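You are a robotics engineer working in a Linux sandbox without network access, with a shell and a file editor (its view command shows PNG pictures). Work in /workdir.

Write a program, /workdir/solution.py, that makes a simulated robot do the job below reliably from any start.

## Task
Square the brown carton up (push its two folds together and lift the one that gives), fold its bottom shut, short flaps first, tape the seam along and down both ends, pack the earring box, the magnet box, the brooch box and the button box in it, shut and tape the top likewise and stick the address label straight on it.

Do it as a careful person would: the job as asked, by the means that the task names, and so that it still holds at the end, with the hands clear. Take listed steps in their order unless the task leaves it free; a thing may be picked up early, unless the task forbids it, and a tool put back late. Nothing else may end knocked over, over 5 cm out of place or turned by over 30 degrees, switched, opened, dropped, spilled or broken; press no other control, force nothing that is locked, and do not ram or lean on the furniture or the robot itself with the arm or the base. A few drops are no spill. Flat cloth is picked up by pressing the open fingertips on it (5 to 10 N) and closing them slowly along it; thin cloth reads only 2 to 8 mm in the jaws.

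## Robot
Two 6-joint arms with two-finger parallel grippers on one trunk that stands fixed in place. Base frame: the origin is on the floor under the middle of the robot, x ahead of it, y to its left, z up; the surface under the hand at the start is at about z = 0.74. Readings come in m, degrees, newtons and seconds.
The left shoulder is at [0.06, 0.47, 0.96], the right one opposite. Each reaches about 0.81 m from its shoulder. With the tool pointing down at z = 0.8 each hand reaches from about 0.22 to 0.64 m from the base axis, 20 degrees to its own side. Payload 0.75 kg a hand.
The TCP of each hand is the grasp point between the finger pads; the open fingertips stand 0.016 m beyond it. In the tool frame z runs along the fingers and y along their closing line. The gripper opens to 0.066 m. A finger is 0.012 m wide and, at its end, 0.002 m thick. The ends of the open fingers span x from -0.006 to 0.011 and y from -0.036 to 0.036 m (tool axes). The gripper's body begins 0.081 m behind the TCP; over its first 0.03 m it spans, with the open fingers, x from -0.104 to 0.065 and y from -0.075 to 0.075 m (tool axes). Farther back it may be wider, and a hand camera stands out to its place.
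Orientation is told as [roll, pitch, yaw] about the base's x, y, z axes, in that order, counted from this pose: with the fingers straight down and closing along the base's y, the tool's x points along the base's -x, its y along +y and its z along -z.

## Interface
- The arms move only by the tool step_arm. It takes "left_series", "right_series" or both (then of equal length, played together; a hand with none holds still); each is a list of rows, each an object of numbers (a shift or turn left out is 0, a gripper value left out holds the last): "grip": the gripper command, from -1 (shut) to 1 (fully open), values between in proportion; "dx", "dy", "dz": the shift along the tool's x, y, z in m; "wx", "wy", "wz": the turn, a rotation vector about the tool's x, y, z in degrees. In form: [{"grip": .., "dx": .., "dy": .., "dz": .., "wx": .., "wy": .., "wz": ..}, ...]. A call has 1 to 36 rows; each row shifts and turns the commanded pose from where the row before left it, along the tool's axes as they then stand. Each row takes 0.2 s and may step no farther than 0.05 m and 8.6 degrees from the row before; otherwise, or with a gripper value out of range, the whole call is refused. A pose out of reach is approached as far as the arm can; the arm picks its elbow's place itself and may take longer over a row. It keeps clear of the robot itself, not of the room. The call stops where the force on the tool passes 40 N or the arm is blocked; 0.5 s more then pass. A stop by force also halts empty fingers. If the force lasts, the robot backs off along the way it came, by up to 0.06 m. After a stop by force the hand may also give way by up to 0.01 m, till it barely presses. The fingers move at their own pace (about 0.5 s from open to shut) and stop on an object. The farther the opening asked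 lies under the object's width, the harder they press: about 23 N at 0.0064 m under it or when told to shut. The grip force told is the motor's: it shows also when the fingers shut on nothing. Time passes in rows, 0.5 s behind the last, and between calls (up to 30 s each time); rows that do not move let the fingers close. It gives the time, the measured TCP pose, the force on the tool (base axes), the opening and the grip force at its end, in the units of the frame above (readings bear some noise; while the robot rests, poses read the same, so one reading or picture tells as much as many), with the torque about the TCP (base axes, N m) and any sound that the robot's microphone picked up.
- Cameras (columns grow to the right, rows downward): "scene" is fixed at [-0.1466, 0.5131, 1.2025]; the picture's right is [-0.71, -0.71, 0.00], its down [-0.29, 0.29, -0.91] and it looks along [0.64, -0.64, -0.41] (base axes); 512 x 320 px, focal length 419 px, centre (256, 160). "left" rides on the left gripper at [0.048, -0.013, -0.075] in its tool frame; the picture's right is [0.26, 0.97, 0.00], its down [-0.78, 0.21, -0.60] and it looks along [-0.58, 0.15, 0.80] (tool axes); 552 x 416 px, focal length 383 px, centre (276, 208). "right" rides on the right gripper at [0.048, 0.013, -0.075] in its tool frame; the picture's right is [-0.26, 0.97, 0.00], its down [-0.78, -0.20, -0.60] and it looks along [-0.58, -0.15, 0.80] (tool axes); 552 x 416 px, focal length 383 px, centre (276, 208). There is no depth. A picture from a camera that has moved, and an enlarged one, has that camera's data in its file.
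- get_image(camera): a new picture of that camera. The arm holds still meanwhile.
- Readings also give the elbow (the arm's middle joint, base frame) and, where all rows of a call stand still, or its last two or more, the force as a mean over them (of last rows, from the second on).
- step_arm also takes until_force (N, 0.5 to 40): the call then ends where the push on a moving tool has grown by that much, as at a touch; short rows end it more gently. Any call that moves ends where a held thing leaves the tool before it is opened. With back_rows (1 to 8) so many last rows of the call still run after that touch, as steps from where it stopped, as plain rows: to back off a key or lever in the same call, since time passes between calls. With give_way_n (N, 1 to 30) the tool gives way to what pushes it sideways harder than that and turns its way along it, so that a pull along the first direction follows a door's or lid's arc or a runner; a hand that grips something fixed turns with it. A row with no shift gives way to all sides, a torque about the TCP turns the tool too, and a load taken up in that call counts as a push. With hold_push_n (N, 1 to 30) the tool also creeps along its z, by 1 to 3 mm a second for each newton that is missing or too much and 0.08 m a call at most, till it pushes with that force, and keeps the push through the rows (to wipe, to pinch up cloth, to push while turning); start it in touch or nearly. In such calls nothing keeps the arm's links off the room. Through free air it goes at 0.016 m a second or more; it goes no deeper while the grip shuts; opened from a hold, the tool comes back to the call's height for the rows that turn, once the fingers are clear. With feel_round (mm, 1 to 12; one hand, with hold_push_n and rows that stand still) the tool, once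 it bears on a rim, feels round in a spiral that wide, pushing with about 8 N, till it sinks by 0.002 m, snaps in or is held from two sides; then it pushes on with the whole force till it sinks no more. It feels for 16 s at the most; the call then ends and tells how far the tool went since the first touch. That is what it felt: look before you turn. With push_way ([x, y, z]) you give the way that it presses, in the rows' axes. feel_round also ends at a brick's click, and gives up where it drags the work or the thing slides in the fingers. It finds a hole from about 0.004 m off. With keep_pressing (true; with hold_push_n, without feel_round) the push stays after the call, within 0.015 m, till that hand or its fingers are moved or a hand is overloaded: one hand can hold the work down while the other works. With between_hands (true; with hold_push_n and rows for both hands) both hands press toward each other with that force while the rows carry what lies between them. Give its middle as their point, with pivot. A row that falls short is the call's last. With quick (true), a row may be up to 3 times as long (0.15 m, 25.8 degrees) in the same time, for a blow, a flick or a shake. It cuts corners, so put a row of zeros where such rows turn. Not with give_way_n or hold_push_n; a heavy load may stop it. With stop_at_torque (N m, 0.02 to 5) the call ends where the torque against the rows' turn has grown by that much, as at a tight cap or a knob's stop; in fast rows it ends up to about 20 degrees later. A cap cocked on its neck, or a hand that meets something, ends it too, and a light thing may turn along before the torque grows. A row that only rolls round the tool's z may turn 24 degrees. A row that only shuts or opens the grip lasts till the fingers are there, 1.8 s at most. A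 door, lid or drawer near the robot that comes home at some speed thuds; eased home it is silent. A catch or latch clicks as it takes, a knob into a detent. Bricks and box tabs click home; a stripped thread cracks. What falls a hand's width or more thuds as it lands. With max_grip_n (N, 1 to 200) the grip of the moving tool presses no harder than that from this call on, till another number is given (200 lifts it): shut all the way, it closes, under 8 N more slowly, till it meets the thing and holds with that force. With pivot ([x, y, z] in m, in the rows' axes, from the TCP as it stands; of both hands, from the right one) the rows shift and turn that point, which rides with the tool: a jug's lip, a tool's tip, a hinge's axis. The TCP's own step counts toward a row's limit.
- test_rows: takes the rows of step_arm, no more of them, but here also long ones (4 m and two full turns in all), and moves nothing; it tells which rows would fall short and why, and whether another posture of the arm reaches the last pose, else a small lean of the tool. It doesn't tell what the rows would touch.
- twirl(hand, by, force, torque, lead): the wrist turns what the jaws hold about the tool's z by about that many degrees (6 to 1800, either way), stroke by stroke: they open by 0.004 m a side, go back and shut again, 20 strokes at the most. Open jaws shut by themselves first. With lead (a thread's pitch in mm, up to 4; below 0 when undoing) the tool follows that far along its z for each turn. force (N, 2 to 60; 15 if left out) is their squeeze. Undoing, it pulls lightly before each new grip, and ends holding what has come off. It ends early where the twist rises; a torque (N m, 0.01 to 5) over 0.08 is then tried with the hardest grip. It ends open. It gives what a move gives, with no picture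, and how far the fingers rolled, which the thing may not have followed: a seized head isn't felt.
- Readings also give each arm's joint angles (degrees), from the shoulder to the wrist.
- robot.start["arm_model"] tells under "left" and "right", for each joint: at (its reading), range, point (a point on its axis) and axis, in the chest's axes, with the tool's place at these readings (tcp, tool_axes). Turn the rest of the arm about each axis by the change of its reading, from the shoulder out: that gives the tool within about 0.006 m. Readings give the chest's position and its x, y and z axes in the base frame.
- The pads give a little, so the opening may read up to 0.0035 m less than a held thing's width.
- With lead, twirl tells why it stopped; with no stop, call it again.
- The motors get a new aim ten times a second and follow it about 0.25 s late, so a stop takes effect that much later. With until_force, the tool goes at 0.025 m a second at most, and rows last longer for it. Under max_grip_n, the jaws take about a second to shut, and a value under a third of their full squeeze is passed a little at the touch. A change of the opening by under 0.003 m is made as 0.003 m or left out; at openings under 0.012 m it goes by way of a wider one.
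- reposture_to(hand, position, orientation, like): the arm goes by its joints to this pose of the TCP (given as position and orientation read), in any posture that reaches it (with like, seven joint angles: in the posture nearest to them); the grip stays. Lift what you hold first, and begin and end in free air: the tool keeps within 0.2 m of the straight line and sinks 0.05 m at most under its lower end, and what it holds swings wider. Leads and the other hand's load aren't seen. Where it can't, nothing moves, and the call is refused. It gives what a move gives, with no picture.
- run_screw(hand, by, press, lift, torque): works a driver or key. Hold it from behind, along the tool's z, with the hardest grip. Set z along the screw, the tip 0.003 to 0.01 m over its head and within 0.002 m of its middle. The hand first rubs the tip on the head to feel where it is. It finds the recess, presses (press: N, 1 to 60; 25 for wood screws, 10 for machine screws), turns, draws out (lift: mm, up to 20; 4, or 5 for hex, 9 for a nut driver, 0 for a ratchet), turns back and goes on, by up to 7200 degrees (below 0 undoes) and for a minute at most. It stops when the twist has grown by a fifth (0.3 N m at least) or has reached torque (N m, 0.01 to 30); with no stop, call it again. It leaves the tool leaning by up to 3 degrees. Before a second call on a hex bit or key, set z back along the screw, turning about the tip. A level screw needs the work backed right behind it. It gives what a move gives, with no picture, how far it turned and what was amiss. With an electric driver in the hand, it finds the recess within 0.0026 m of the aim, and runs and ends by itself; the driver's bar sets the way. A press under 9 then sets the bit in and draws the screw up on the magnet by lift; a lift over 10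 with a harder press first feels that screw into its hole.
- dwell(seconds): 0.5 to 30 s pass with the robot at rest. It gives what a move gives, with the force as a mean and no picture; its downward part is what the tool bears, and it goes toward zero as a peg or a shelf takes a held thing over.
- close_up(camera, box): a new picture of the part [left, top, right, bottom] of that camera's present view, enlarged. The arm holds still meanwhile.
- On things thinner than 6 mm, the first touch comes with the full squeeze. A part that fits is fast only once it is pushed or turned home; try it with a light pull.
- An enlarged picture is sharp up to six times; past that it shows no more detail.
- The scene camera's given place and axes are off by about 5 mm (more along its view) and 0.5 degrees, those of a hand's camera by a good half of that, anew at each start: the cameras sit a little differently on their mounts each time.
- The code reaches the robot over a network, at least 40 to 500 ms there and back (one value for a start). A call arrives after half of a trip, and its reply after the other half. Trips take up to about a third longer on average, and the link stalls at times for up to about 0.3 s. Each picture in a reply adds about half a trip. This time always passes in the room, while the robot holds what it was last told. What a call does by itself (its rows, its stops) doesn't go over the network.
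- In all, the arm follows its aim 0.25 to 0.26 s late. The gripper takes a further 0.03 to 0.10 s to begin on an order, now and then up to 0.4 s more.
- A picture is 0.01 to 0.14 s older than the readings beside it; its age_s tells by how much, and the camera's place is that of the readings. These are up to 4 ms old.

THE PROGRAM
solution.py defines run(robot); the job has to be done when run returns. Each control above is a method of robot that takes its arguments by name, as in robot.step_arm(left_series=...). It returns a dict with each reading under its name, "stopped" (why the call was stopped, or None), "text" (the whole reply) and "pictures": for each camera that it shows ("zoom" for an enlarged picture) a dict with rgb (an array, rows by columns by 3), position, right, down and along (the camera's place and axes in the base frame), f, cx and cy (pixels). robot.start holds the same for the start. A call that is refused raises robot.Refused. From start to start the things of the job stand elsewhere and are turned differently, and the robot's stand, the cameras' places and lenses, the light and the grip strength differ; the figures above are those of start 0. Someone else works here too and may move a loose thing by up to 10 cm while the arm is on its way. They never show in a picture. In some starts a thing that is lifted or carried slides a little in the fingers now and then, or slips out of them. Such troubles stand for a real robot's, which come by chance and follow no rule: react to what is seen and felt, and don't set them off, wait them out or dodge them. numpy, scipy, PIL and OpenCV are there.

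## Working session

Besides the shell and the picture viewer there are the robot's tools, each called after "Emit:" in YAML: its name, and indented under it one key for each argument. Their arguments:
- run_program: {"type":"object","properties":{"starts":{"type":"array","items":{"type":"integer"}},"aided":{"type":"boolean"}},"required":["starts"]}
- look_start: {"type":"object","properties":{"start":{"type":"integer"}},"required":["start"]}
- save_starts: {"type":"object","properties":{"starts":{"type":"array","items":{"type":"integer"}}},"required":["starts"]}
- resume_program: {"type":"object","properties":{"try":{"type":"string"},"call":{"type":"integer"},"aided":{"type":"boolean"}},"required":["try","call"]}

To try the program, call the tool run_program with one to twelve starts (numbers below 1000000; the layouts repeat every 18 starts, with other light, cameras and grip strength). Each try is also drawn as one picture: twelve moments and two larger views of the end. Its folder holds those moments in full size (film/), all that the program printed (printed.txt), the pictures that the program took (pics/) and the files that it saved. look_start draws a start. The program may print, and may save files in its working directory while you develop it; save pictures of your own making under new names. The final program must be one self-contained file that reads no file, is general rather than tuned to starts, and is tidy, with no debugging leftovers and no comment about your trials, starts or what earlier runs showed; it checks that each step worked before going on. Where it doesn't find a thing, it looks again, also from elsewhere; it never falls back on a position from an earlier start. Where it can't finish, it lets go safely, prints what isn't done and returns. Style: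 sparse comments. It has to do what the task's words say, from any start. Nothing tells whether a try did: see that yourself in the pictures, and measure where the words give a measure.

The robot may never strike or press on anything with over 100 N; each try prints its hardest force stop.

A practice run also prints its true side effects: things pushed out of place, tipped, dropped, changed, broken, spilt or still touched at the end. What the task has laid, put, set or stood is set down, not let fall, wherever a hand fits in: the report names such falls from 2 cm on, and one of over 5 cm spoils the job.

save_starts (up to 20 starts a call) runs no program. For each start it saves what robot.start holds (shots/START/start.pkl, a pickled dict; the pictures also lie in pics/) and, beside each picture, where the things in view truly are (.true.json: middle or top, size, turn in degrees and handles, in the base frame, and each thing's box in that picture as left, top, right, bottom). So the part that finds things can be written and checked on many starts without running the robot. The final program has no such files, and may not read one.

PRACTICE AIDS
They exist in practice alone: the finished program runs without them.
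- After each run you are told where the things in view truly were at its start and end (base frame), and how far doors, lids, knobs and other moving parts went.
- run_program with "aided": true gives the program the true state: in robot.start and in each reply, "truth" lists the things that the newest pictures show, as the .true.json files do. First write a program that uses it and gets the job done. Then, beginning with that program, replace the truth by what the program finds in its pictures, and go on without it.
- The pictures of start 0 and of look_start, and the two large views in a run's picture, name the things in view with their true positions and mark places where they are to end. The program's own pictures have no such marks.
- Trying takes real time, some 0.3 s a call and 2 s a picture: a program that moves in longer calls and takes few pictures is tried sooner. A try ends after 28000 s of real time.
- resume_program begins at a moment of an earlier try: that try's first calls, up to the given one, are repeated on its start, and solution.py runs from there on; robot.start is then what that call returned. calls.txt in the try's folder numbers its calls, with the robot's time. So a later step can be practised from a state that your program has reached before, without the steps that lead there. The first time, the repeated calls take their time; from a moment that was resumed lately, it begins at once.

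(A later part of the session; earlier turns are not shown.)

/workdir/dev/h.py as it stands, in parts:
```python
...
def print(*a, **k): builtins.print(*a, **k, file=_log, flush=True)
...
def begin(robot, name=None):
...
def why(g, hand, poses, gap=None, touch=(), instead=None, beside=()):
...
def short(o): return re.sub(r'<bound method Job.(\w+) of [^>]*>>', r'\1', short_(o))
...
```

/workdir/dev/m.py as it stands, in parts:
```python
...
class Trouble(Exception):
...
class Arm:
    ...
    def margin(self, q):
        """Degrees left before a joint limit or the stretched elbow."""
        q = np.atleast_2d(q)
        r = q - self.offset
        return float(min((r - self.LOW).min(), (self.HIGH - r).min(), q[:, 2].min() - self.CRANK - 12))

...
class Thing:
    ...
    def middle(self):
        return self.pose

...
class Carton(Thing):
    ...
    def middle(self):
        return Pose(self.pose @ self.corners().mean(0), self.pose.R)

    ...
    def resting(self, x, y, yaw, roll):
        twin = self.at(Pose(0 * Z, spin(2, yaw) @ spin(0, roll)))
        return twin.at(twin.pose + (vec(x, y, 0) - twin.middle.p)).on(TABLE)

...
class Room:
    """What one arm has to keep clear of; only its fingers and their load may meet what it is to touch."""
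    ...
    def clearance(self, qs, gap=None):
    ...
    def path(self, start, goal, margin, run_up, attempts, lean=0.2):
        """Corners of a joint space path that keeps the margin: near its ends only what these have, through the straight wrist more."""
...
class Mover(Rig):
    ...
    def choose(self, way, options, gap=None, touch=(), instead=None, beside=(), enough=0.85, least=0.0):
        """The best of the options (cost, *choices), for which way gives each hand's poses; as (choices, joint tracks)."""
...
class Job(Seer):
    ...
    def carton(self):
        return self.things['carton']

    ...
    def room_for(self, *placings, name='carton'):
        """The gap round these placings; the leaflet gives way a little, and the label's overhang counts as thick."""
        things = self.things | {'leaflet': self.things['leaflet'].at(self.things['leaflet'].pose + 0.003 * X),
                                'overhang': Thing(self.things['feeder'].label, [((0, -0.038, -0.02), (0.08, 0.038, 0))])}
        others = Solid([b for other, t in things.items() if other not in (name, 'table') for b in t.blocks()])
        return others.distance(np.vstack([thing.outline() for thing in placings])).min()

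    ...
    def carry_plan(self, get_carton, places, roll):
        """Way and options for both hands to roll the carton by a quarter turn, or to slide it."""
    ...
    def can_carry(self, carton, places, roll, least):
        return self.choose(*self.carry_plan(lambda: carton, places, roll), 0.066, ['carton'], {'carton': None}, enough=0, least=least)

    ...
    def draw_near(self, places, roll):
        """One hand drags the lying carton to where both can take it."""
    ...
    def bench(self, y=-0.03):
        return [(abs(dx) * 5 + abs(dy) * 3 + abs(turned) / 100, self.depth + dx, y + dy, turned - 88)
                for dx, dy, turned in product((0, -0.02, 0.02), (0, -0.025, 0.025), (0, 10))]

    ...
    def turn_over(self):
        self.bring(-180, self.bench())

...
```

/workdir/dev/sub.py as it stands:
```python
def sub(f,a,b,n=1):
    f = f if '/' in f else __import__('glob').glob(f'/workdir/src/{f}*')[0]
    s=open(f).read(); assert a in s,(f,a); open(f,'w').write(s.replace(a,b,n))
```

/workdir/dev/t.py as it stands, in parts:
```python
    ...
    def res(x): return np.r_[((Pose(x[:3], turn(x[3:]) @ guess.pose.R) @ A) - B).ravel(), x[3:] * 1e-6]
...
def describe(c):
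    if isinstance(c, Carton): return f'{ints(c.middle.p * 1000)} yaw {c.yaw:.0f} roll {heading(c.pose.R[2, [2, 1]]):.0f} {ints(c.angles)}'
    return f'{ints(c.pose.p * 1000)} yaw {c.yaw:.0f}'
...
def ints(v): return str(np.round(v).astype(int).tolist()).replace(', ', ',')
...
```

```bash
cd /workdir && cat > tmp/e7.py <<'EOF'
import re,glob,numpy as np
D=[]
for f in sorted(glob.glob('/workdir/runs/08[6-9]_start*/log.txt')+glob.glob('/workdir/runs/090_start*/log.txt')):
    L=open(f).read().split('\n')
    for i,l in enumerate(L):
        m=re.search(r'move the carton: \[\(([-\d.]+), ([-\d.]+), ([-\d.]+)\), \(-90, (\d+), (-?\d+)\)',l)
        if m:
            o=next((re.search(r'obs .*carton \[(\d+),(-?\d+),\d+\] yaw (\S+)',x) for x in L[i:i+8] if 'obs ' in x and 'carton' in x),None)
            n=next((re.search(r'\(-180, .*',x)[0] for x in L[i+1:i+12] if '(-180, ' in x),None)
            if o: D.append((float(o[1])-1000*float(m[1]),float(o[2])-1000*float(m[2]),float(o[3])-float(m[3]))); print(f.split('/')[-2][9:],m[1],np.round(D[-1]),n)
print(np.mean(D,0),np.std(D,0))
EOF
python3 tmp/e7.py | cut -c1-110 | tail -42
```

```text
19 0.385 [ 8. -3.  1.] (-180, 16, 0)] {l: (18, 20), r: (19, 22)} 0s
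20 0.425 [8. 0. 1.] (-180, 16, 0)] {l: (17, 9), r: (17, 21)} 0s
30 0.412 [ 2. -3.  1.] (-180, 16, 0)] {l: (21, 15), r: (11, 22)} 1s
32 0.407 [6. 0. 0.] (-180, 16, -15)] {l: (19, 9), r: (8, 9)} 0s
33 0.44 [3. 0. 0.] (-180, 16, 15)] {l: (17, 18), r: (19, 19)} 1s
34 0.425 [ 5. -2.  1.] (-180, 16, -15)] {l: (13, 8), r: (13, 8)} 1s
36 0.431 [9. 0. 0.] (-180, 16, 0)] {l: (15, 19), r: (15, 22)} 0s
40 0.44 [ 7. -2.  0.] (-180, 16, -15)] {l: (18, 6), r: (7, 9)} 0s
45 0.385 [-2. -1.  2.] (-180, 16, 0)] {l: (20, 22), r: (20, 22)} 0s
57 0.44 [ 8. -1.  1.] (-180, 16, -15)] {l: (11, 9), r: (11, 9)} 1s
58 0.44 [ 6. -3. -1.] (-180, 16, 15)] {l: (22, 13), r: (13, 16)} 0s
59 0.44 [ 8. -3.  3.] (-180, 16, 0)] {l: (12, 20), r: (15, 22)} 0s
60 0.405 [2. 0. 1.] (-180, 16, 0)] {l: (16, 20), r: (18, 21)} 1s
61 0.385 [ 8. -2.  1.] (-180, 16, 0)] {l: (19, 22), r: (19, 22)} 0s
62 0.436 [ 7. -3.  0.] (-180, 16, 15)] {l: (22, 12), r: (13, 20)} 0s
63 0.385 [ 2. -2.  1.] (-180, 16, 0)] {l: (19, 22), r: (20, 22)} 0s
64 0.44 [ 7. -2.  1.] (-180, 16, 0)] {l: (12, 19), r: (15, 22)} 0s
65 0.403 [10.  0.  1.] (-180, 10, 15)] {l: (17, 16), r: (17, 16)} 0s
66 0.392 [ 3. -4.  1.] (-180, 16, 0)] {l: (17, 15), r: (19, 22)} 2s
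58 0.44 [ 6. -2.  0.] (-180, 16, -15)] {l: (19, 3), r: (6, 9)} 0s
67 0.42 [ 3. -4.  1.] (-180, 16, 0)] {l: (20, 18), r: (11, 22)} 1s
68 0.407 [ 8.  0. -2.] (-180, 16, -15)] {l: (18, 9), r: (9, 9)} 0s
69 0.44 [ 5. -1.  1.] (-180, 16, 0)] {l: (19, 20), r: (11, 22)} 1s
70 0.425 [ 5. -2.  0.] (-180, 16, -15)] {l: (13, 9), r: (13, 9)} 2s
71 0.408 [ 5. -1.  0.] (-180, 16, 0)] {l: (18, 21), r: (18, 21)} 0s
72 0.431 [ 4. -2.  1.] (-180, 16, -15)] {l: (12, 9), r: (13, 9)} 2s
73 0.386 [ 7. -3.  0.] (-180, 16, 15)] {l: (21, 6), r: (21, 20)} 1s
74 0.425 [9. 0. 0.] (-180, 16, -15)] {l: (19, 9), r: (5, 9)} 0s
75 0.44 [11.  1.  1.] (-180, 16, 0)] {l: (14, 8), r: (13, 22)} 1s
[ 5.86206897 -1.55172414  0.5862069 ] [2.83724171 1.35407958 0.8912309 ]
```

```bash
cd /workdir && cat > tmp/e8.py <<'EOF'
import sys, os; os.environ['DRY']='1'; sys.path.insert(0,'/workdir/dev')
from t import *
import io, contextlib
from multiprocessing import Pool
P=builtins.print
def one(n):
    rng=np.random.default_rng(n); res=[]; out=io.StringIO()
    for k in range(int(sys.argv[1])):
        with contextlib.redirect_stdout(out):
            g=begin(None,f'dry_seal_{n}'); e=rng.normal([0.008,-0.0015,0.6],[0.005,0.003,1.5]); log=[]
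            carry,drag=Job.carry,Job.drag
            def carry_(s,places,roll):
                before=s.carton.roll; carry(s,places,roll); c=s.carton; log.append(f'{roll}')
                if roll==-90 and before==0: s.things['carton']=c.resting(c.middle.p[0]+e[0],c.middle.p[1]+e[1],c.yaw+e[2],c.roll)
            def drag_(s,*a): log.append('drag'); drag(s,*a)
            Job.carry,Job.drag=carry_,drag_
            try: g.turn_over(); r='ok' if len(log)<=3 else 'ok'+str(log[2:])
            except Trouble as t: r=f'FAIL{ints(e*[1000,1000,1])}{log[2:]} {t}'
            finally: Job.carry,Job.drag=carry,drag
        res.append(r)
    open(f'/workdir/tmp/dry_{n}.txt','w').write(out.getvalue())
    return f'{n} depth {g.depth:.3f}: {res.count("ok")} '+'; '.join(r for r in res if r!='ok')[:400]
with Pool(2) as p:
    for r in p.imap(one,[int(x) for x in sys.argv[2:]] or range(18)): P(r,flush=True)
EOF
time python3 tmp/e8.py 6
```

```text
0 depth 0.431: 6 
1 depth 0.385: 6 
2 depth 0.427: 6 
3 depth 0.440: 6 
4 depth 0.440: 6 
5 depth 0.440: 6 
6 depth 0.425: 6 
7 depth 0.385: 6 
8 depth 0.436: 6 
9 depth 0.385: 6 
10 depth 0.440: 6 
11 depth 0.402: 6 
12 depth 0.413: 6 
13 depth 0.440: 6 
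14 depth 0.427: 5 FAIL[11,-4,-2]['drag'] a place is out of reach of the right arm
15 depth 0.440: 6 
16 depth 0.426: 6 
17 depth 0.409: 6 
real	2m24.417s
user	4m23.506s
sys	0m2.107s
```

```bash
cd /workdir && cat > tmp/e9.py <<'EOF'
import sys, os; os.environ['DRY']='1'; sys.path.insert(0,'/workdir/dev')
from t import *
P=builtins.print
n=int(sys.argv[1]); g=begin(None,f'dry_seal_{n}'); P('depth',g.depth,'edge',g.edge,'leaflet',describe(g.things['leaflet']), g.left.offset, g.right.offset)
for x in np.arange(g.depth-0.05,g.depth+0.025,0.01):
    c=g.carton.resting(x,-0.032,-87.5,-90); g.things['carton']=c
    way,options=g.carry_plan(lambda:c,g.bench(),-180)
    r=g.choose(way,options,0.066,['carton'],{'carton':None})
    nr=sum(way(*o[1:]) is not None for o in options)
    P(f'{x:.3f} room {g.room_for(c)*1000:.0f} ways {nr}/{len(options)}', r and (short(r[0]), {h[0]:(round(g.arms[h].margin(qs)),round(1000*Room(g,h,['carton'],{'carton':None},()).clearance(qs,0.066).min())) for h,qs in r[1].items()}))
c=g.carton.resting(g.depth+0.008,-0.032,-87.5,-90); way,options=g.carry_plan(lambda:c,g.bench(),-180)
for o in sorted(options,key=lambda o:o[0])[:9]:
    w=way(*o[1:])
    for h in w or (): P(short(o),h[0],why(g,h,w[h],0.066,['carton'],{'carton':None}))
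EOF
python3 tmp/e9.py 16 | cut -c1-230
```

```text
depth 0.42589971951244315 edge 0.25200000000000006 leaflet [615,-109,740] yaw 2 [-1.3476  0.2725 -0.415   1.447  -2.3786 -0.7285] [-0.2919 -0.0622  0.2788 -1.2724  0.3649  1.3021]
0.376 room 62 ways 108/108 ('[(0.425, -0.03, -88), (-180, 16, 0)]', {'l': (16, 3), 'r': (16, 22)})
0.386 room 72 ways 108/108 ('[(0.425, -0.03, -88), (-180, 16, 0)]', {'l': (16, 3), 'r': (16, 22)})
0.396 room 82 ways 108/108 ('[(0.425, -0.03, -88), (-180, 16, -15)]', {'l': (13, 2), 'r': (13, 9)})
0.406 room 92 ways 108/108 ('[(0.425, -0.03, -88), (-180, 16, -15)]', {'l': (13, 5), 'r': (13, 9)})
0.416 room 102 ways 108/108 ('[(0.425, -0.03, -88), (-180, 16, -15)]', {'l': (13, 9), 'r': (13, 9)})
0.426 room 105 ways 108/108 ('[(0.425, -0.03, -88), (-180, 16, -15)]', {'l': (13, 9), 'r': (13, 9)})
0.436 room 105 ways 108/108 ('[(0.425, -0.03, -88), (-180, 16, -15)]', {'l': (13, 9), 'r': (13, 9)})
0.446 room 106 ways 108/108 ('[(0.425, -0.03, -88), (-180, 16, -15)]', {'l': (13, 9), 'r': (13, 9)})
(0.0, (0.425, -0.03, -88), (-180, 10, 0)) l m 15 [-26  52  98  75 -74 -74] q5 65 (-8, 'magnet box', 19, '1/23') | m -84 [ -26   49   99 -104   73 -256] q5 65 (-8, 'magnet box', 19, '1/23')
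(0.0, (0.425, -0.03, -88), (-180, 10, 0)) r m 15 [ 17  52  98 -86 -80  75] q5 72 (15, 'table', 19, '21/23') | m -84 [ 17  49 100  94  80 257] q5 72 (15, 'table', 19, '21/23')
(0.075, (0.425, -0.055, -88), (-180, 10, 0)) l m 14 [-29  53  95  73 -72 -76] q5 65 (-8, 'magnet box', 19, '1/23') | m -86 [ -29   51   96 -106   71 -257] q5 65 (-8, 'magnet box', 19, '1/23')
(0.075, (0.425, -0.055, -88), (-180, 10, 0)) r m 15 [ 14  52 100 -89 -81  74] q5 73 (10, 'gun', 9, '22/23') | m -83 [ 14  49 102  91  81 255] q5 73 (10, 'gun', 9, '22/23')
(0.075, (0.425, -0.004, -88), (-180, 10, 0)) l m 16 [-23  51 101  77 -76 -73] q5 66 (-10, 'button box', 24, '22/23') | m -83 [ -23   48  102 -102   75 -254] q5 66 (-10, 'button box', 24, '22/23')
(0.075, (0.425, -0.004, -88), (-180, 10, 0)) r m 14 [ 21  53  96 -84 -78  76] q5 72 (15, 'table', 19, '20/23') | m -86 [ 21  50  98  96  78 258] q5 72 (15, 'table', 19, '20/23')
(0.1, (0.425, -0.03, -88), (-180, 10, -15)) l m 13 [-26  54  96  76 -76 -89] q5 66 (4, 'table', 24, '20/23') | m -99 [ -26   51   98 -104   76 -271] q5 66 (4, 'table', 24, '20/23')
(0.1, (0.425, -0.03, -88), (-180, 10, -15)) r m 13 [ 17  54  97 -87 -82  90] q5 73 (4, 'table', 19, '21/23') | m -99 [ 17  51  98  93  82 272] q5 73 (4, 'table', 19, '21/23')
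(0.1, (0.425, -0.03, -88), (-180, 10, 15)) l m 16 [-26  51 100  73 -71 -58] q5 65 (-10, 'magnet box', 19, '1/23') | m -68 [ -26   48  101 -106   71 -240] q5 65 (-10, 'magnet box', 19, '1/23')
(0.1, (0.425, -0.03, -88), (-180, 10, 15)) r m -69 [ 18  48 102  95  77 241] q5 72 (12, 'table', 24, '0/23') | m 16 [ 18  51 101 -85 -77  59] q5 72 (12, 'table', 24, '0/23')
(0.1, (0.425, -0.03, -88), (-180, 16, 0)) l m 16 [-26  51  95  83 -72 -80] q5 58 (-1, 'magnet box', 19, '1/23') | m -90 [ -26   49   96  -97   72 -262] q5 58 (-1, 'magnet box', 19, '1/23')
(0.1, (0.425, -0.03, -88), (-180, 16, 0)) r m 16 [ 18  51  95 -93 -78  80] q5 66 (22, 'table', 19, '22/23') | m -90 [ 18  48  96  87  78 262] q5 66 (22, 'table', 19, '22/23')
(0.1, (0.425, -0.03, -78), (-180, 10, 0)) l m 19 [-30  48 110  59 -71 -64] q5 64 (-8, 'magnet box', 19, '1/23') | m -74 [ -30   45  111 -120   70 -246] q5 64 (-8, 'magnet box', 19, '1/23')
(0.1, (0.425, -0.03, -78), (-180, 10, 0)) r m 9 [ 17  58  83 -96 -86  85] q5 73 (15, 'table', 19, '22/23') | m -94 [ 17  55  84  84  86 266] q5 73 (15, 'table', 19, '22/23')
(0.1, (0.405, -0.03, -88), (-180, 10, 0)) l m 17 [-27  51 103  73 -74 -71] q5 66 (-8, 'magnet box', 19, '1/23') | m -81 [ -27   48  104 -106   73 -253] q5 66 (-8, 'magnet box', 19, '1/23')
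(0.1, (0.405, -0.03, -88), (-180, 10, 0)) r m 16 [ 18  51 103 -85 -80  72] q5 72 (15, 'table', 19, '22/23') | m -81 [ 18  48 105  95  79 253] q5 72 (15, 'table', 19, '22/23')
(0.1, (0.445, -0.03, -88), (-180, 10, 0)) l m 13 [-25  54  93  77 -74 -77] q5 65 (-8, 'magnet box', 19, '1/23') | m -87 [ -25   51   95 -103   73 -259] q5 65 (-8, 'magnet box', 19, '1/23')
(0.1, (0.445, -0.03, -88), (-180, 10, 0)) r m 13 [ 17  54  93 -87 -80  78] q5 72 (15, 'table', 19, '20/23') | m -88 [ 17  51  95  92  80 260] q5 72 (15, 'table', 19, '20/23')
```

```bash
cd /workdir && python3 - <<'EOF'
import sys; sys.path.insert(0,'dev')
from sub import sub
sub('40', '''        """Way and options for both hands to roll the carton by a quarter turn, or to slide it."""
        rolling = roll != get_carton().roll
''', '''        """Way and options for both hands to roll the carton by a quarter turn, or to slide it; one that lies is lifted."""
        lifting = roll != get_carton().roll or roll == -90
''')
sub('40', "[s.middle + 0.015 * rolling * Z for s in stops] + [stops[-1].middle - 0.003 * rolling * Z]", "[s.middle + 0.015 * lifting * Z for s in stops] + [stops[-1].middle - 0.003 * lifting * Z]")
sub('40', "(self.clasp if rolling else self.cage)", "(self.clasp if lifting else self.cage)")
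sub('40', "                 if rolling else [", "                 if lifting else [")
sub('40', '''            if self.can_carry(carton, places, to, 0.15 * (attempt < 2 and carton.roll == 90)):
                self.carry(places, to)
            elif carton.roll % 180 == 0:
                self.carry([(cost + abs(y - carton.middle.p[1]), x, y, yaw) for y in (-0.08, -0.03) for cost, x, y, yaw in self.bench(y)], carton.roll)
            else:
                self.draw_near(places, to)
        raise Trouble('the carton cannot be brought into place')
''', '''            stops = self.halfway(places) if to == -90 else places
            if self.can_carry(carton, stops, to, 0.15 * (attempt < 2 and carton.roll % 180 > 0)):
                self.carry(stops, to)
            elif carton.roll == 90:
                self.draw_near(places, to)
            elif carton.roll == -90:
                self.carry(self.halfway(places), -90)
            else:
                self.carry([(cost + abs(y - carton.middle.p[1]), x, y, yaw) for y in (-0.08, -0.03) for cost, x, y, yaw in self.bench(y)], carton.roll)
        raise Trouble('the carton cannot be brought into place')

    def halfway(self, places):
        """Makes those places dearer from which the second quarter turn is tight; the carton comes down a little beyond its aim."""
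        return [(cost + sum(0.2 * (not self.can_carry(self.carton.resting(x + 0.007, y, yaw, -90), places[:9], -180, least)) for least in (0.25, 0.55)),
                 x, y, yaw) for cost, x, y, yaw in places]
''')
EOF
python3 - <<'EOF'
import re
s=open('/workdir/tmp/e8.py').read()
s=s.replace("    return f'{n} depth","    T=[l for l in out.getvalue().split('\\n') if 'move the carton' in l]; a=[l for l in T if '(-90,' in l][0]; b=[min(map(int,re.findall(r', (-?\\d+)\\)',l.split('{')[1]))) for l in T if '(-180,' in l]; c=[min(map(int,re.findall(r'\\((-?\\d+),',l.split('{')[1]))) for l in T if '(-180,' in l]\n    return f'{a[21:]} {b} {c} '+f'{n} depth")
open('/workdir/tmp/e8.py','w').write(s)
EOF
time python3 tmp/e8.py 3 | cut -c1-250; awk '$2>100 && $2<330 {printf "%s:%d%s ", $1,$2,substr($4,1,1)}' runs/092_start87/calls.txt
```

```text
 [(0.431, -0.055, -88), (-90, 10, 0)] {l: (13, 20), r: (16, 20)} 0s [18, 19, 19] [15, 15, 15] 0 depth 0.431: 3 
 [(0.385, -0.055, -88), (-90, 10, 0)] {l: (18, 20), r: (17, 20)} 0s [20, 20, 20] [19, 19, 19] 1 depth 0.385: 3 
 [(0.406, -0.055, -88), (-90, 10, 0)] {l: (16, 20), r: (14, 20)} 0s [20, 15, 19] [16, 14, 16] 2 depth 0.427: 3 
 [(0.44, -0.055, -88), (-90, 10, 0)] {l: (13, 20), r: (15, 20)} 0s [20, 21, 21] [14, 14, 14] 3 depth 0.440: 3 
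 [(0.42, -0.055, -88), (-90, 10, 0)] {l: (15, 18), r: (16, 20)} 0s [17, 15, 17] [16, 15, 16] 4 depth 0.440: 3 
 [(0.46, -0.03, -88), (-90, 10, 0)] {l: (12, 20), r: (12, 20)} 0s [15, 18, 13] [13, 14, 13] 5 depth 0.440: 3 
 [(0.405, -0.055, -88), (-90, 10, 0)] {l: (16, 20), r: (16, 20)} 1s [15, 15, 15] [9, 9, 9] 6 depth 0.425: 3 
 [(0.385, -0.055, -88), (-90, 10, 0)] {l: (17, 20), r: (15, 20)} 0s [20, 20, 21] [19, 19, 19] 7 depth 0.385: 3 
 [(0.436, -0.03, -78), (-90, 16, 15)] {l: (23, 14), r: (11, 34)} 1s [11, 11, 11] [18, 18, 18] 8 depth 0.436: 3 
 [(0.385, -0.03, -88), (-90, 10, 0)] {l: (19, 20), r: (19, 20)} 0s [22, 22, 22] [19, 19, 19] 9 depth 0.385: 3 
 [(0.44, -0.055, -88), (-90, 10, 0)] {l: (13, 20), r: (15, 20)} 0s [20, 20, 20] [13, 13, 13] 10 depth 0.440: 3 
 [(0.401, -0.03, -88), (-90, 10, 0)] {l: (17, 20), r: (17, 20)} 0s [22, 22, 22] [17, 17, 17] 11 depth 0.402: 3 
 [(0.392, -0.055, -88), (-90, 10, 15)] {l: (19, 19), r: (20, 32)} 1s [17, 13, 17] [14, 18, 14] 12 depth 0.413: 3 
 [(0.42, -0.055, -78), (-90, 10, 0)] {l: (19, 20), r: (11, 20)} 1s [18, 18, 18] [11, 11, 11] 13 depth 0.440: 3 
 [(0.407, -0.03, -88), (-90, 10, 0)] {l: (17, 20), r: (17, 20)} 0s [12, 9, 9] [11, 8, 9] 14 depth 0.427: 2 ok['-90', '-180']
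 [(0.44, -0.055, -88), (-90, 16, 15)] {l: (16, 19), r: (18, 35)} 1s [16, 16, 16] [15, 15, 15] 15 depth 0.440: 3 
 [(0.425, -0.03, -88), (-90, 16, 0)] {l: (17, 19), r: (16, 27)} 0s [9, 9, 9] [13, 13, 13] 16 depth 0.426: 3 
 [(0.409, -0.03, -88), (-90, 10, 0)] {l: (17, 20), r: (17, 20)} 0s [22, 22, 22] [18, 18, 18] 17 depth 0.409: 3 
51:107s 52:108s 53:109s 54:111s 55:113s 56:114s 57:115g 58:115c 59:116g 60:126s 61:129s 62:129c 63:130c 64:132s 65:133s 66:134s 67:136s 68:139s 69:141s 70:141g 71:142c 72:151s 73:153s 74:155s 75:157s 76:159s 77:159g 78:160c 79:160g 80:165s 81:170s 82:173s 83:174g 84:174g 85:175c 86:177s 87:178s 88:179s 89:180s 90:182s 91:184s 92:186s 93:187s 94:188s 95:190s 96:191s 97:192s 98:194s 99:196s 100:203s 101:205s 102:205g 103:206g 104:207c 105:207g 106:216s 107:220s 108:221s 109:224s 110:224g 111:225g 112:226c 113:227s 114:228s 115:230s 116:232s 117:236s 118:238s 119:240s 120:247s 121:253s 122:259d 123:264s 124:264g 125:265c 126:266g 127:267s 128:268g 129:268c 130:270s 131:271s 132:274s 133:275s 134:277s 135:283s 136:288d 137:293s 138:294g 139:294c 140:296g 141:299s 142:305s 143:306s 144:313s 145:314g 146:314g 147:315c 148:317s 149:318s 150:319s 151:320s 152:322s 153:323s 154:325s 155:328s 
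real	9m21.371s
user	16m38.497s
sys	0m10.069s
```

View /workdir/runs/092_start87/film.png

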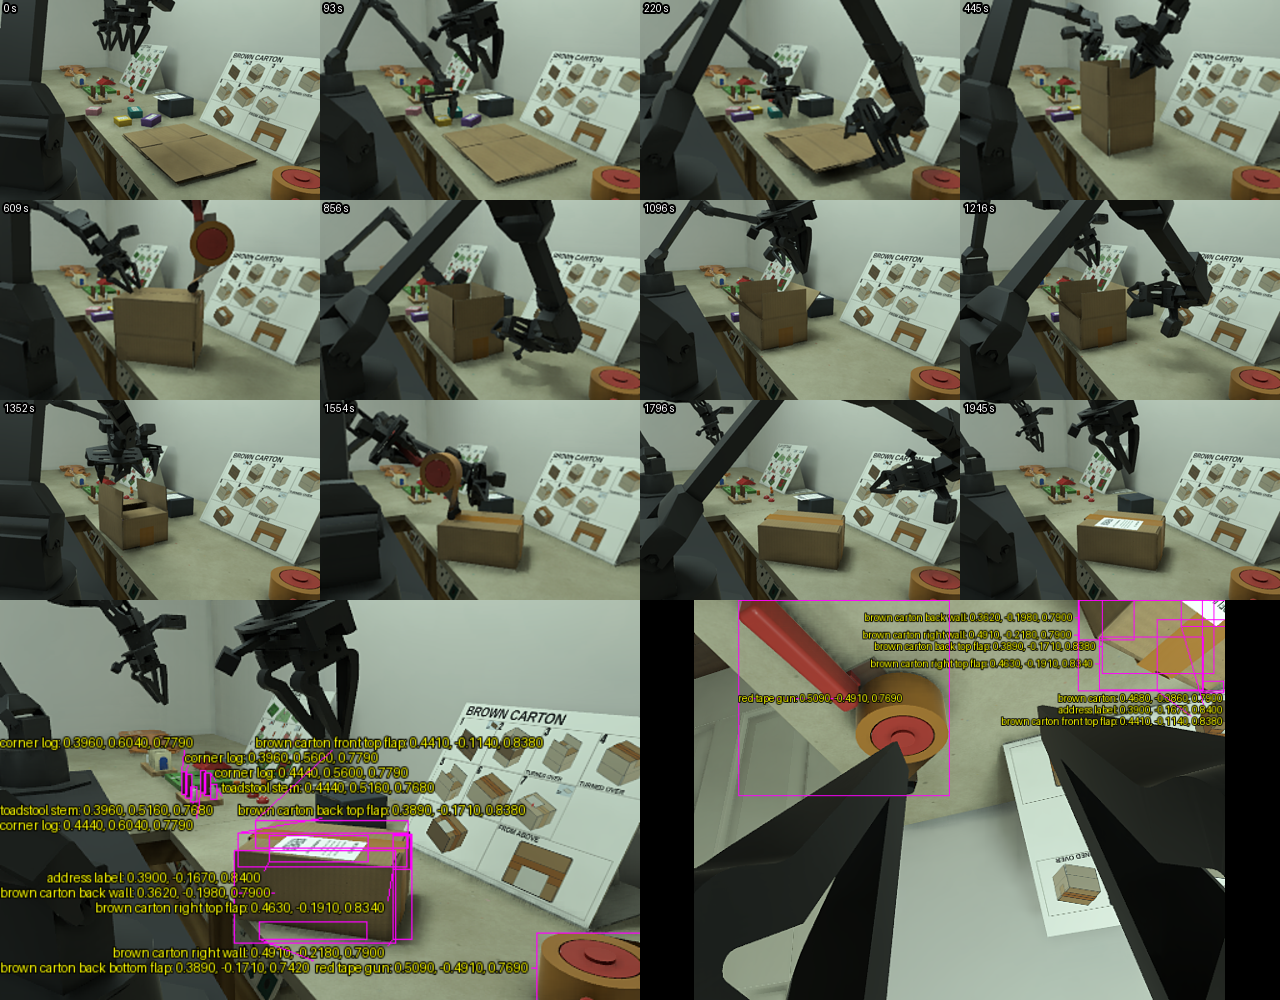

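```bash
cd /workdir; cmp solution.py tmp/sol_092.py && echo same; wc -l solution.py; diff -r tmp/src_092 src; ls runs | tail -15
```

```text
same
2492 solution.py
diff -r tmp/src_092/40_job.py src/40_job.py
69,70c69,70
<         """Way and options for both hands to roll the carton by a quarter turn, or to slide it."""
<         rolling = roll != get_carton().roll
---
>         """Way and options for both hands to roll the carton by a quarter turn, or to slide it; one that lies is lifted."""
>         lifting = roll != get_carton().roll or roll == -90
75c75
<             poses = [s.middle + 0.015 * rolling * Z for s in stops] + [stops[-1].middle - 0.003 * rolling * Z]
---
>             poses = [s.middle + 0.015 * lifting * Z for s in stops] + [stops[-1].middle - 0.003 * lifting * Z]
80c80
<             return [(self.clasp if rolling else self.cage)(carton, arm, *grip) for arm in self.arms.values()]
---
>             return [(self.clasp if lifting else self.cage)(carton, arm, *grip) for arm in self.arms.values()]
88c88
<                  if rolling else [(abs(grip[1] - 32) / 200 + abs(grip[2] - 30) / 200, grip)
---
>                  if lifting else [(abs(grip[1] - 32) / 200 + abs(grip[2] - 30) / 200, grip)
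114,118c114,117
<             if self.can_carry(carton, places, to, 0.15 * (attempt < 2 and carton.roll == 90)):
<                 self.carry(places, to)
<             elif carton.roll % 180 == 0:
<                 self.carry([(cost + abs(y - carton.middle.p[1]), x, y, yaw) for y in (-0.08, -0.03) for cost, x, y, yaw in self.bench(y)], carton.roll)
<             else:
---
>             stops = self.halfway(places) if to == -90 else places
>             if self.can_carry(carton, stops, to, 0.15 * (attempt < 2 and carton.roll % 180 > 0)):
>                 self.carry(stops, to)
>             elif carton.roll == 90:
119a119,122
>             elif carton.roll == -90:
>                 self.carry(self.halfway(places), -90)
>             else:
>                 self.carry([(cost + abs(y - carton.middle.p[1]), x, y, yaw) for y in (-0.08, -0.03) for cost, x, y, yaw in self.bench(y)], carton.roll)
120a124,128
> 
>     def halfway(self, places):
>         """Makes those places dearer from which the second quarter turn is tight; the carton comes down a little beyond its aim."""
>         return [(cost + sum(0.2 * (not self.can_carry(self.carton.resting(x + 0.007, y, yaw, -90), places[:9], -180, least)) for least in (0.25, 0.55)),
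>                  x, y, yaw) for cost, x, y, yaw in places]
090_start73
090_start74
090_start75
091_start56
092_start76
092_start77
092_start78
092_start79
092_start80
092_start81
092_start82
092_start87
092_start88
092_start92
092_start93
```

```bash
cd /workdir; sed -n 1,175p src/40_job.py
```

```text
# ---------------------------------------------------------------- the job

TIP = vec(0.003, 0, 0.016)


def with_point(R, point, at):
    """The tool pose with axes R that puts its own point at the given place."""
    return Pose(at - R @ point, R)


class Job(Seer):
    def __init__(self, robot):
        super().__init__(robot)
        self.steadied = self.unrolling = False
        self.stacks, self.failures = {1: 0.0, -1: 0.0}, 0

    @property
    def carton(self):
        return self.things['carton']

    def reach(self, name, way, options, what, gap=None, touch=(), instead=dict, **more):
        """Brings the hands to the start of the best way and looks again, till the thing is where it was planned for."""
        self.review()
        for attempt in range(4):
            choices = self.enter(way, options, what, gap, (name, *touch), instead(), **more)
            ways = self.unmoved(name) and way(*choices)
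            if ways:
                self.move(**{h: poses[0] for h, poses in ways.items()}, rest=1)
                self.settle(*ways)
                return choices
            self.follow(name)
        raise Trouble(f'the {name} does not stay in place')

    def along(self, ways, part, **options):
        return self.move(**{h: poses[part] for h, poses in ways.items()}, **options)

    def room_for(self, *placings, name='carton'):
        """The gap round these placings; the leaflet gives way a little, and the label's overhang counts as thick."""
        things = self.things | {'leaflet': self.things['leaflet'].at(self.things['leaflet'].pose + 0.003 * X),
                                'overhang': Thing(self.things['feeder'].label, [((0, -0.038, -0.02), (0.08, 0.038, 0))])}
        others = Solid([b for other, t in things.items() if other not in (name, 'table') for b in t.blocks()])
        return others.distance(np.vstack([thing.outline() for thing in placings])).min()

    # ------------------------------------------------------------ moving the carton

    @staticmethod
    def clasp(carton, arm, roll, slant, swing):
        """The fingertips bear on an end wall, so that the wrist has room for a quarter turn."""
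        R = spin(0, swing - (roll + carton.roll) / 2) @ spin(1, arm.side * (slant - 90)) @ spin(2, 90 - 90 * arm.side) @ DOWN
        return [carton.middle @ with_point(R, TIP * [-1, 1, 1], vec(-arm.side * (Carton.END + out), 0, -0.022 * (roll == -180)))
                for out in (0.025, -0.007)]

    @staticmethod
    def cage(carton, arm, diagonal, lean, azimuth, flip):
        """The open fingers have an upright edge of the carton between them."""
        out = vec(-arm.side, diagonal * arm.side, 0)
        toward = spin(2, heading(out) + azimuth * diagonal) @ Y
        R = turn(lean * toward) @ spin(2, heading(out) + flip) @ DOWN
        tips = np.array([[(x, y, 0.016) for x in (-0.004, 0.01)] for y in (-0.033, 0.033)]) @ R.T
        inmost = (tips * out).min(1).max(0)
        on = carton.lid @ Pose(out * (vec(Carton.END, Carton.SIDE, 0) - inmost) - Z * (0.018 + tips[..., 2].max()), R)
        hand = np.delete(arm.hand(0.066), [17, 18, 21, 22], 0)
        if (Solid(carton.blocks()).distance(on @ hand[:, :3]) - hand[:, 3] * np.where(np.arange(len(hand)) < 17, 1.2, 0.5)).min() > 0:
            return [on + carton.lid.R @ out * 0.022, on]

    def carry_plan(self, get_carton, places, roll):
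        """Way and options for both hands to roll the carton by a quarter turn, or to slide it; one that lies is lifted."""
        lifting = roll != get_carton().roll or roll == -90

        @cache
        def route(carton, place):
            stops = [carton.resting(*s) for s in np.linspace((*carton.middle.p[:2], carton.yaw, carton.roll), (*place, roll), 9)]
            poses = [s.middle + 0.015 * lifting * Z for s in stops] + [stops[-1].middle - 0.003 * lifting * Z]
            return [pose @ stops[0].middle.inv for pose in poses] if self.room_for(*stops[1:]) > min(0.01, self.room_for(carton)) else None

        @cache
        def holds(carton, grip):
            return [(self.clasp if lifting else self.cage)(carton, arm, *grip) for arm in self.arms.values()]

        def way(place, grip):
            moves, both = route(get_carton(), place), holds(get_carton(), grip)
            if moves and all(both):
                return {hand: [off, on] + [move @ on for move in moves] + [moves[-1] @ off] for hand, (off, on) in zip(HANDS, both)}

        grips = ([(abs(swing) / 150 + (slant - 10) / 60, (roll, slant, swing)) for slant in (10, 16) for swing in (0, -15, 15)]
                 if lifting else [(abs(grip[1] - 32) / 200 + abs(grip[2] - 30) / 200, grip)
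                                  for grip in product((1, -1), (20, 32, 44, 56), (15, 30, 40), (0, 180))])
        return way, [(cost + more, tuple(place), grip) for cost, *place in places for more, grip in grips]

    def carry(self, places, roll):
        way, options = self.carry_plan(lambda: self.carton, places, roll)
        place, grip = self.reach('carton', way, options, 'move the carton', 0.066, instead=lambda: {'carton': None})
        ways, before = way(place, grip), self.carton
        self.along(ways, np.s_[1:2], step=0.008, rest=1)
        self.along(ways, np.s_[2:-1], step=0.014, twist=4, rest=2)
        self.along(ways, np.s_[-1:], step=0.008, rest=1)
        self.things['carton'] = before.resting(*place, roll)
        self.observe('carton', [before.resting(*place, before.roll)])

    def can_carry(self, carton, places, roll, least):
        return self.choose(*self.carry_plan(lambda: carton, places, roll), 0.066, ['carton'], {'carton': None}, enough=0, least=least)

    def bring(self, roll, places, near=0.015):
        """Carries the carton till it stands at one of the places (cost, x, y, yaw), rolled as asked."""
        for attempt in range(7):
            carton = self.carton
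            if carton.roll == roll and any(norm(carton.middle.p[:2] - (x, y)) < near and abs(carton.yaw - yaw) < 350 * near
                                           for cost, x, y, yaw in places if cost < 0.1 + attempt):
                return
            square_on = abs(carton.yaw + 90) < 30 or carton.roll == 90
            to = carton.roll + int(np.clip(roll - carton.roll, -90, 90)) * square_on
            stops = self.halfway(places) if to == -90 else places
            if self.can_carry(carton, stops, to, 0.15 * (attempt < 2 and carton.roll % 180 > 0)):
                self.carry(stops, to)
            elif carton.roll == 90:
                self.draw_near(places, to)
            elif carton.roll == -90:
                self.carry(self.halfway(places), -90)
            else:
                self.carry([(cost + abs(y - carton.middle.p[1]), x, y, yaw) for y in (-0.08, -0.03) for cost, x, y, yaw in self.bench(y)], carton.roll)
        raise Trouble('the carton cannot be brought into place')

    def halfway(self, places):
        """Makes those places dearer from which the second quarter turn is tight; the carton comes down a little beyond its aim."""
        return [(cost + sum(0.2 * (not self.can_carry(self.carton.resting(x + 0.007, y, yaw, -90), places[:9], -180, least)) for least in (0.25, 0.55)),
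                 x, y, yaw) for cost, x, y, yaw in places]

    def draw_near(self, places, roll):
        """One hand drags the lying carton to where both can take it."""
        carton = self.carton
        shifts = sorted(np.array(list(product(np.arange(-0.1, 0.07, 0.02), np.arange(-0.09, 0.16, 0.03), [0]))), key=norm)
        for least, shift in product((0.4, 0.1), shifts):
            there = carton.at(carton.pose + shift)
            if (norm(shift) > 0.01 and there.middle.p[0] > self.edge + 0.08 and self.drag_way(0, shift)
                    and self.can_carry(there, places[:1] + places[9:10], roll, least)):
                return self.drag(shift)
        raise Trouble('there is no room to take the carton')

    def bench(self, y=-0.03):
        return [(abs(dx) * 5 + abs(dy) * 3 + abs(turned) / 100, self.depth + dx, y + dy, turned - 88)
                for dx, dy, turned in product((0, -0.02, 0.02), (0, -0.025, 0.025), (0, 10))]

    # ------------------------------------------------------------ flaps

    def short_flaps(self, most):
        def tip(arm, side, aside, angle, off):
            lid, a, lean = self.carton.lid, np.radians(angle), np.interp(angle, (90, 135, 170), (30, 15, -3))
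            R = spin(1, -arm.side * lean) @ spin(0, 15 * side) @ spin(2, 90 * side) @ DOWN
            u = 0.1065 - 0.04 * np.sin(a) + off * np.cos(a)
            return lid @ with_point(R, TIP, vec(-arm.side * u, side * aside, 0.04 * np.cos(a) + off * np.sin(a) - 0.0045))

        def way(side, aside):
            first = min(self.carton.upper[1::2].min() - 10, 60)
            steps = [(first, 0.02)] + [(a, 0.004) for a in np.linspace(first, most, 14)] + [(a, 0.008) for a in np.linspace(most, 60, 8)]
            return {h: [tip(arm, side, aside, *step) for step in steps] for h, arm in self.arms.items()}

        options = [(abs(aside - 0.025) * 10, side, aside) for side in (1, -1) for aside in (0.025, 0.015)]
        ways = way(*self.reach('carton', way, options, 'fold the short flaps', 0.0,
                               instead=lambda: {'carton': self.carton.folded(1, most)}))
        self.along(ways, np.s_[1:15], step=0.012, rest=1)
        self.call('dwell', seconds=4)
        self.along(ways, np.s_[15:], step=0.015, rest=1)
        self.things['carton'] = self.carton.folded(1, most - 70)
        self.observe('carton', angles=self.carton.upper_index[1::2])

    def long_flaps(self, to):
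        """Folds both long flaps to that angle, below 0 outward; spread ones are raised by their edges, between open jaws."""
        face, gap = np.sign(to), 0.04 * (0 < to < 90)

        def tips(arm, side, lean, apart):
            first, R = self.carton.long_flap(side * arm.side), spin(1, -arm.side * lean) @ spin(2, 90 - 90 * arm.side) @ DOWN
            steps = [(first, 0.018)] + [(a, 0.004) for a in np.linspace(first, to, 10)] + [(to, -0.006)]
            for angle, off in steps + [(a, 0.01) for a in np.linspace(to, to - face * 50, 4)]:
```

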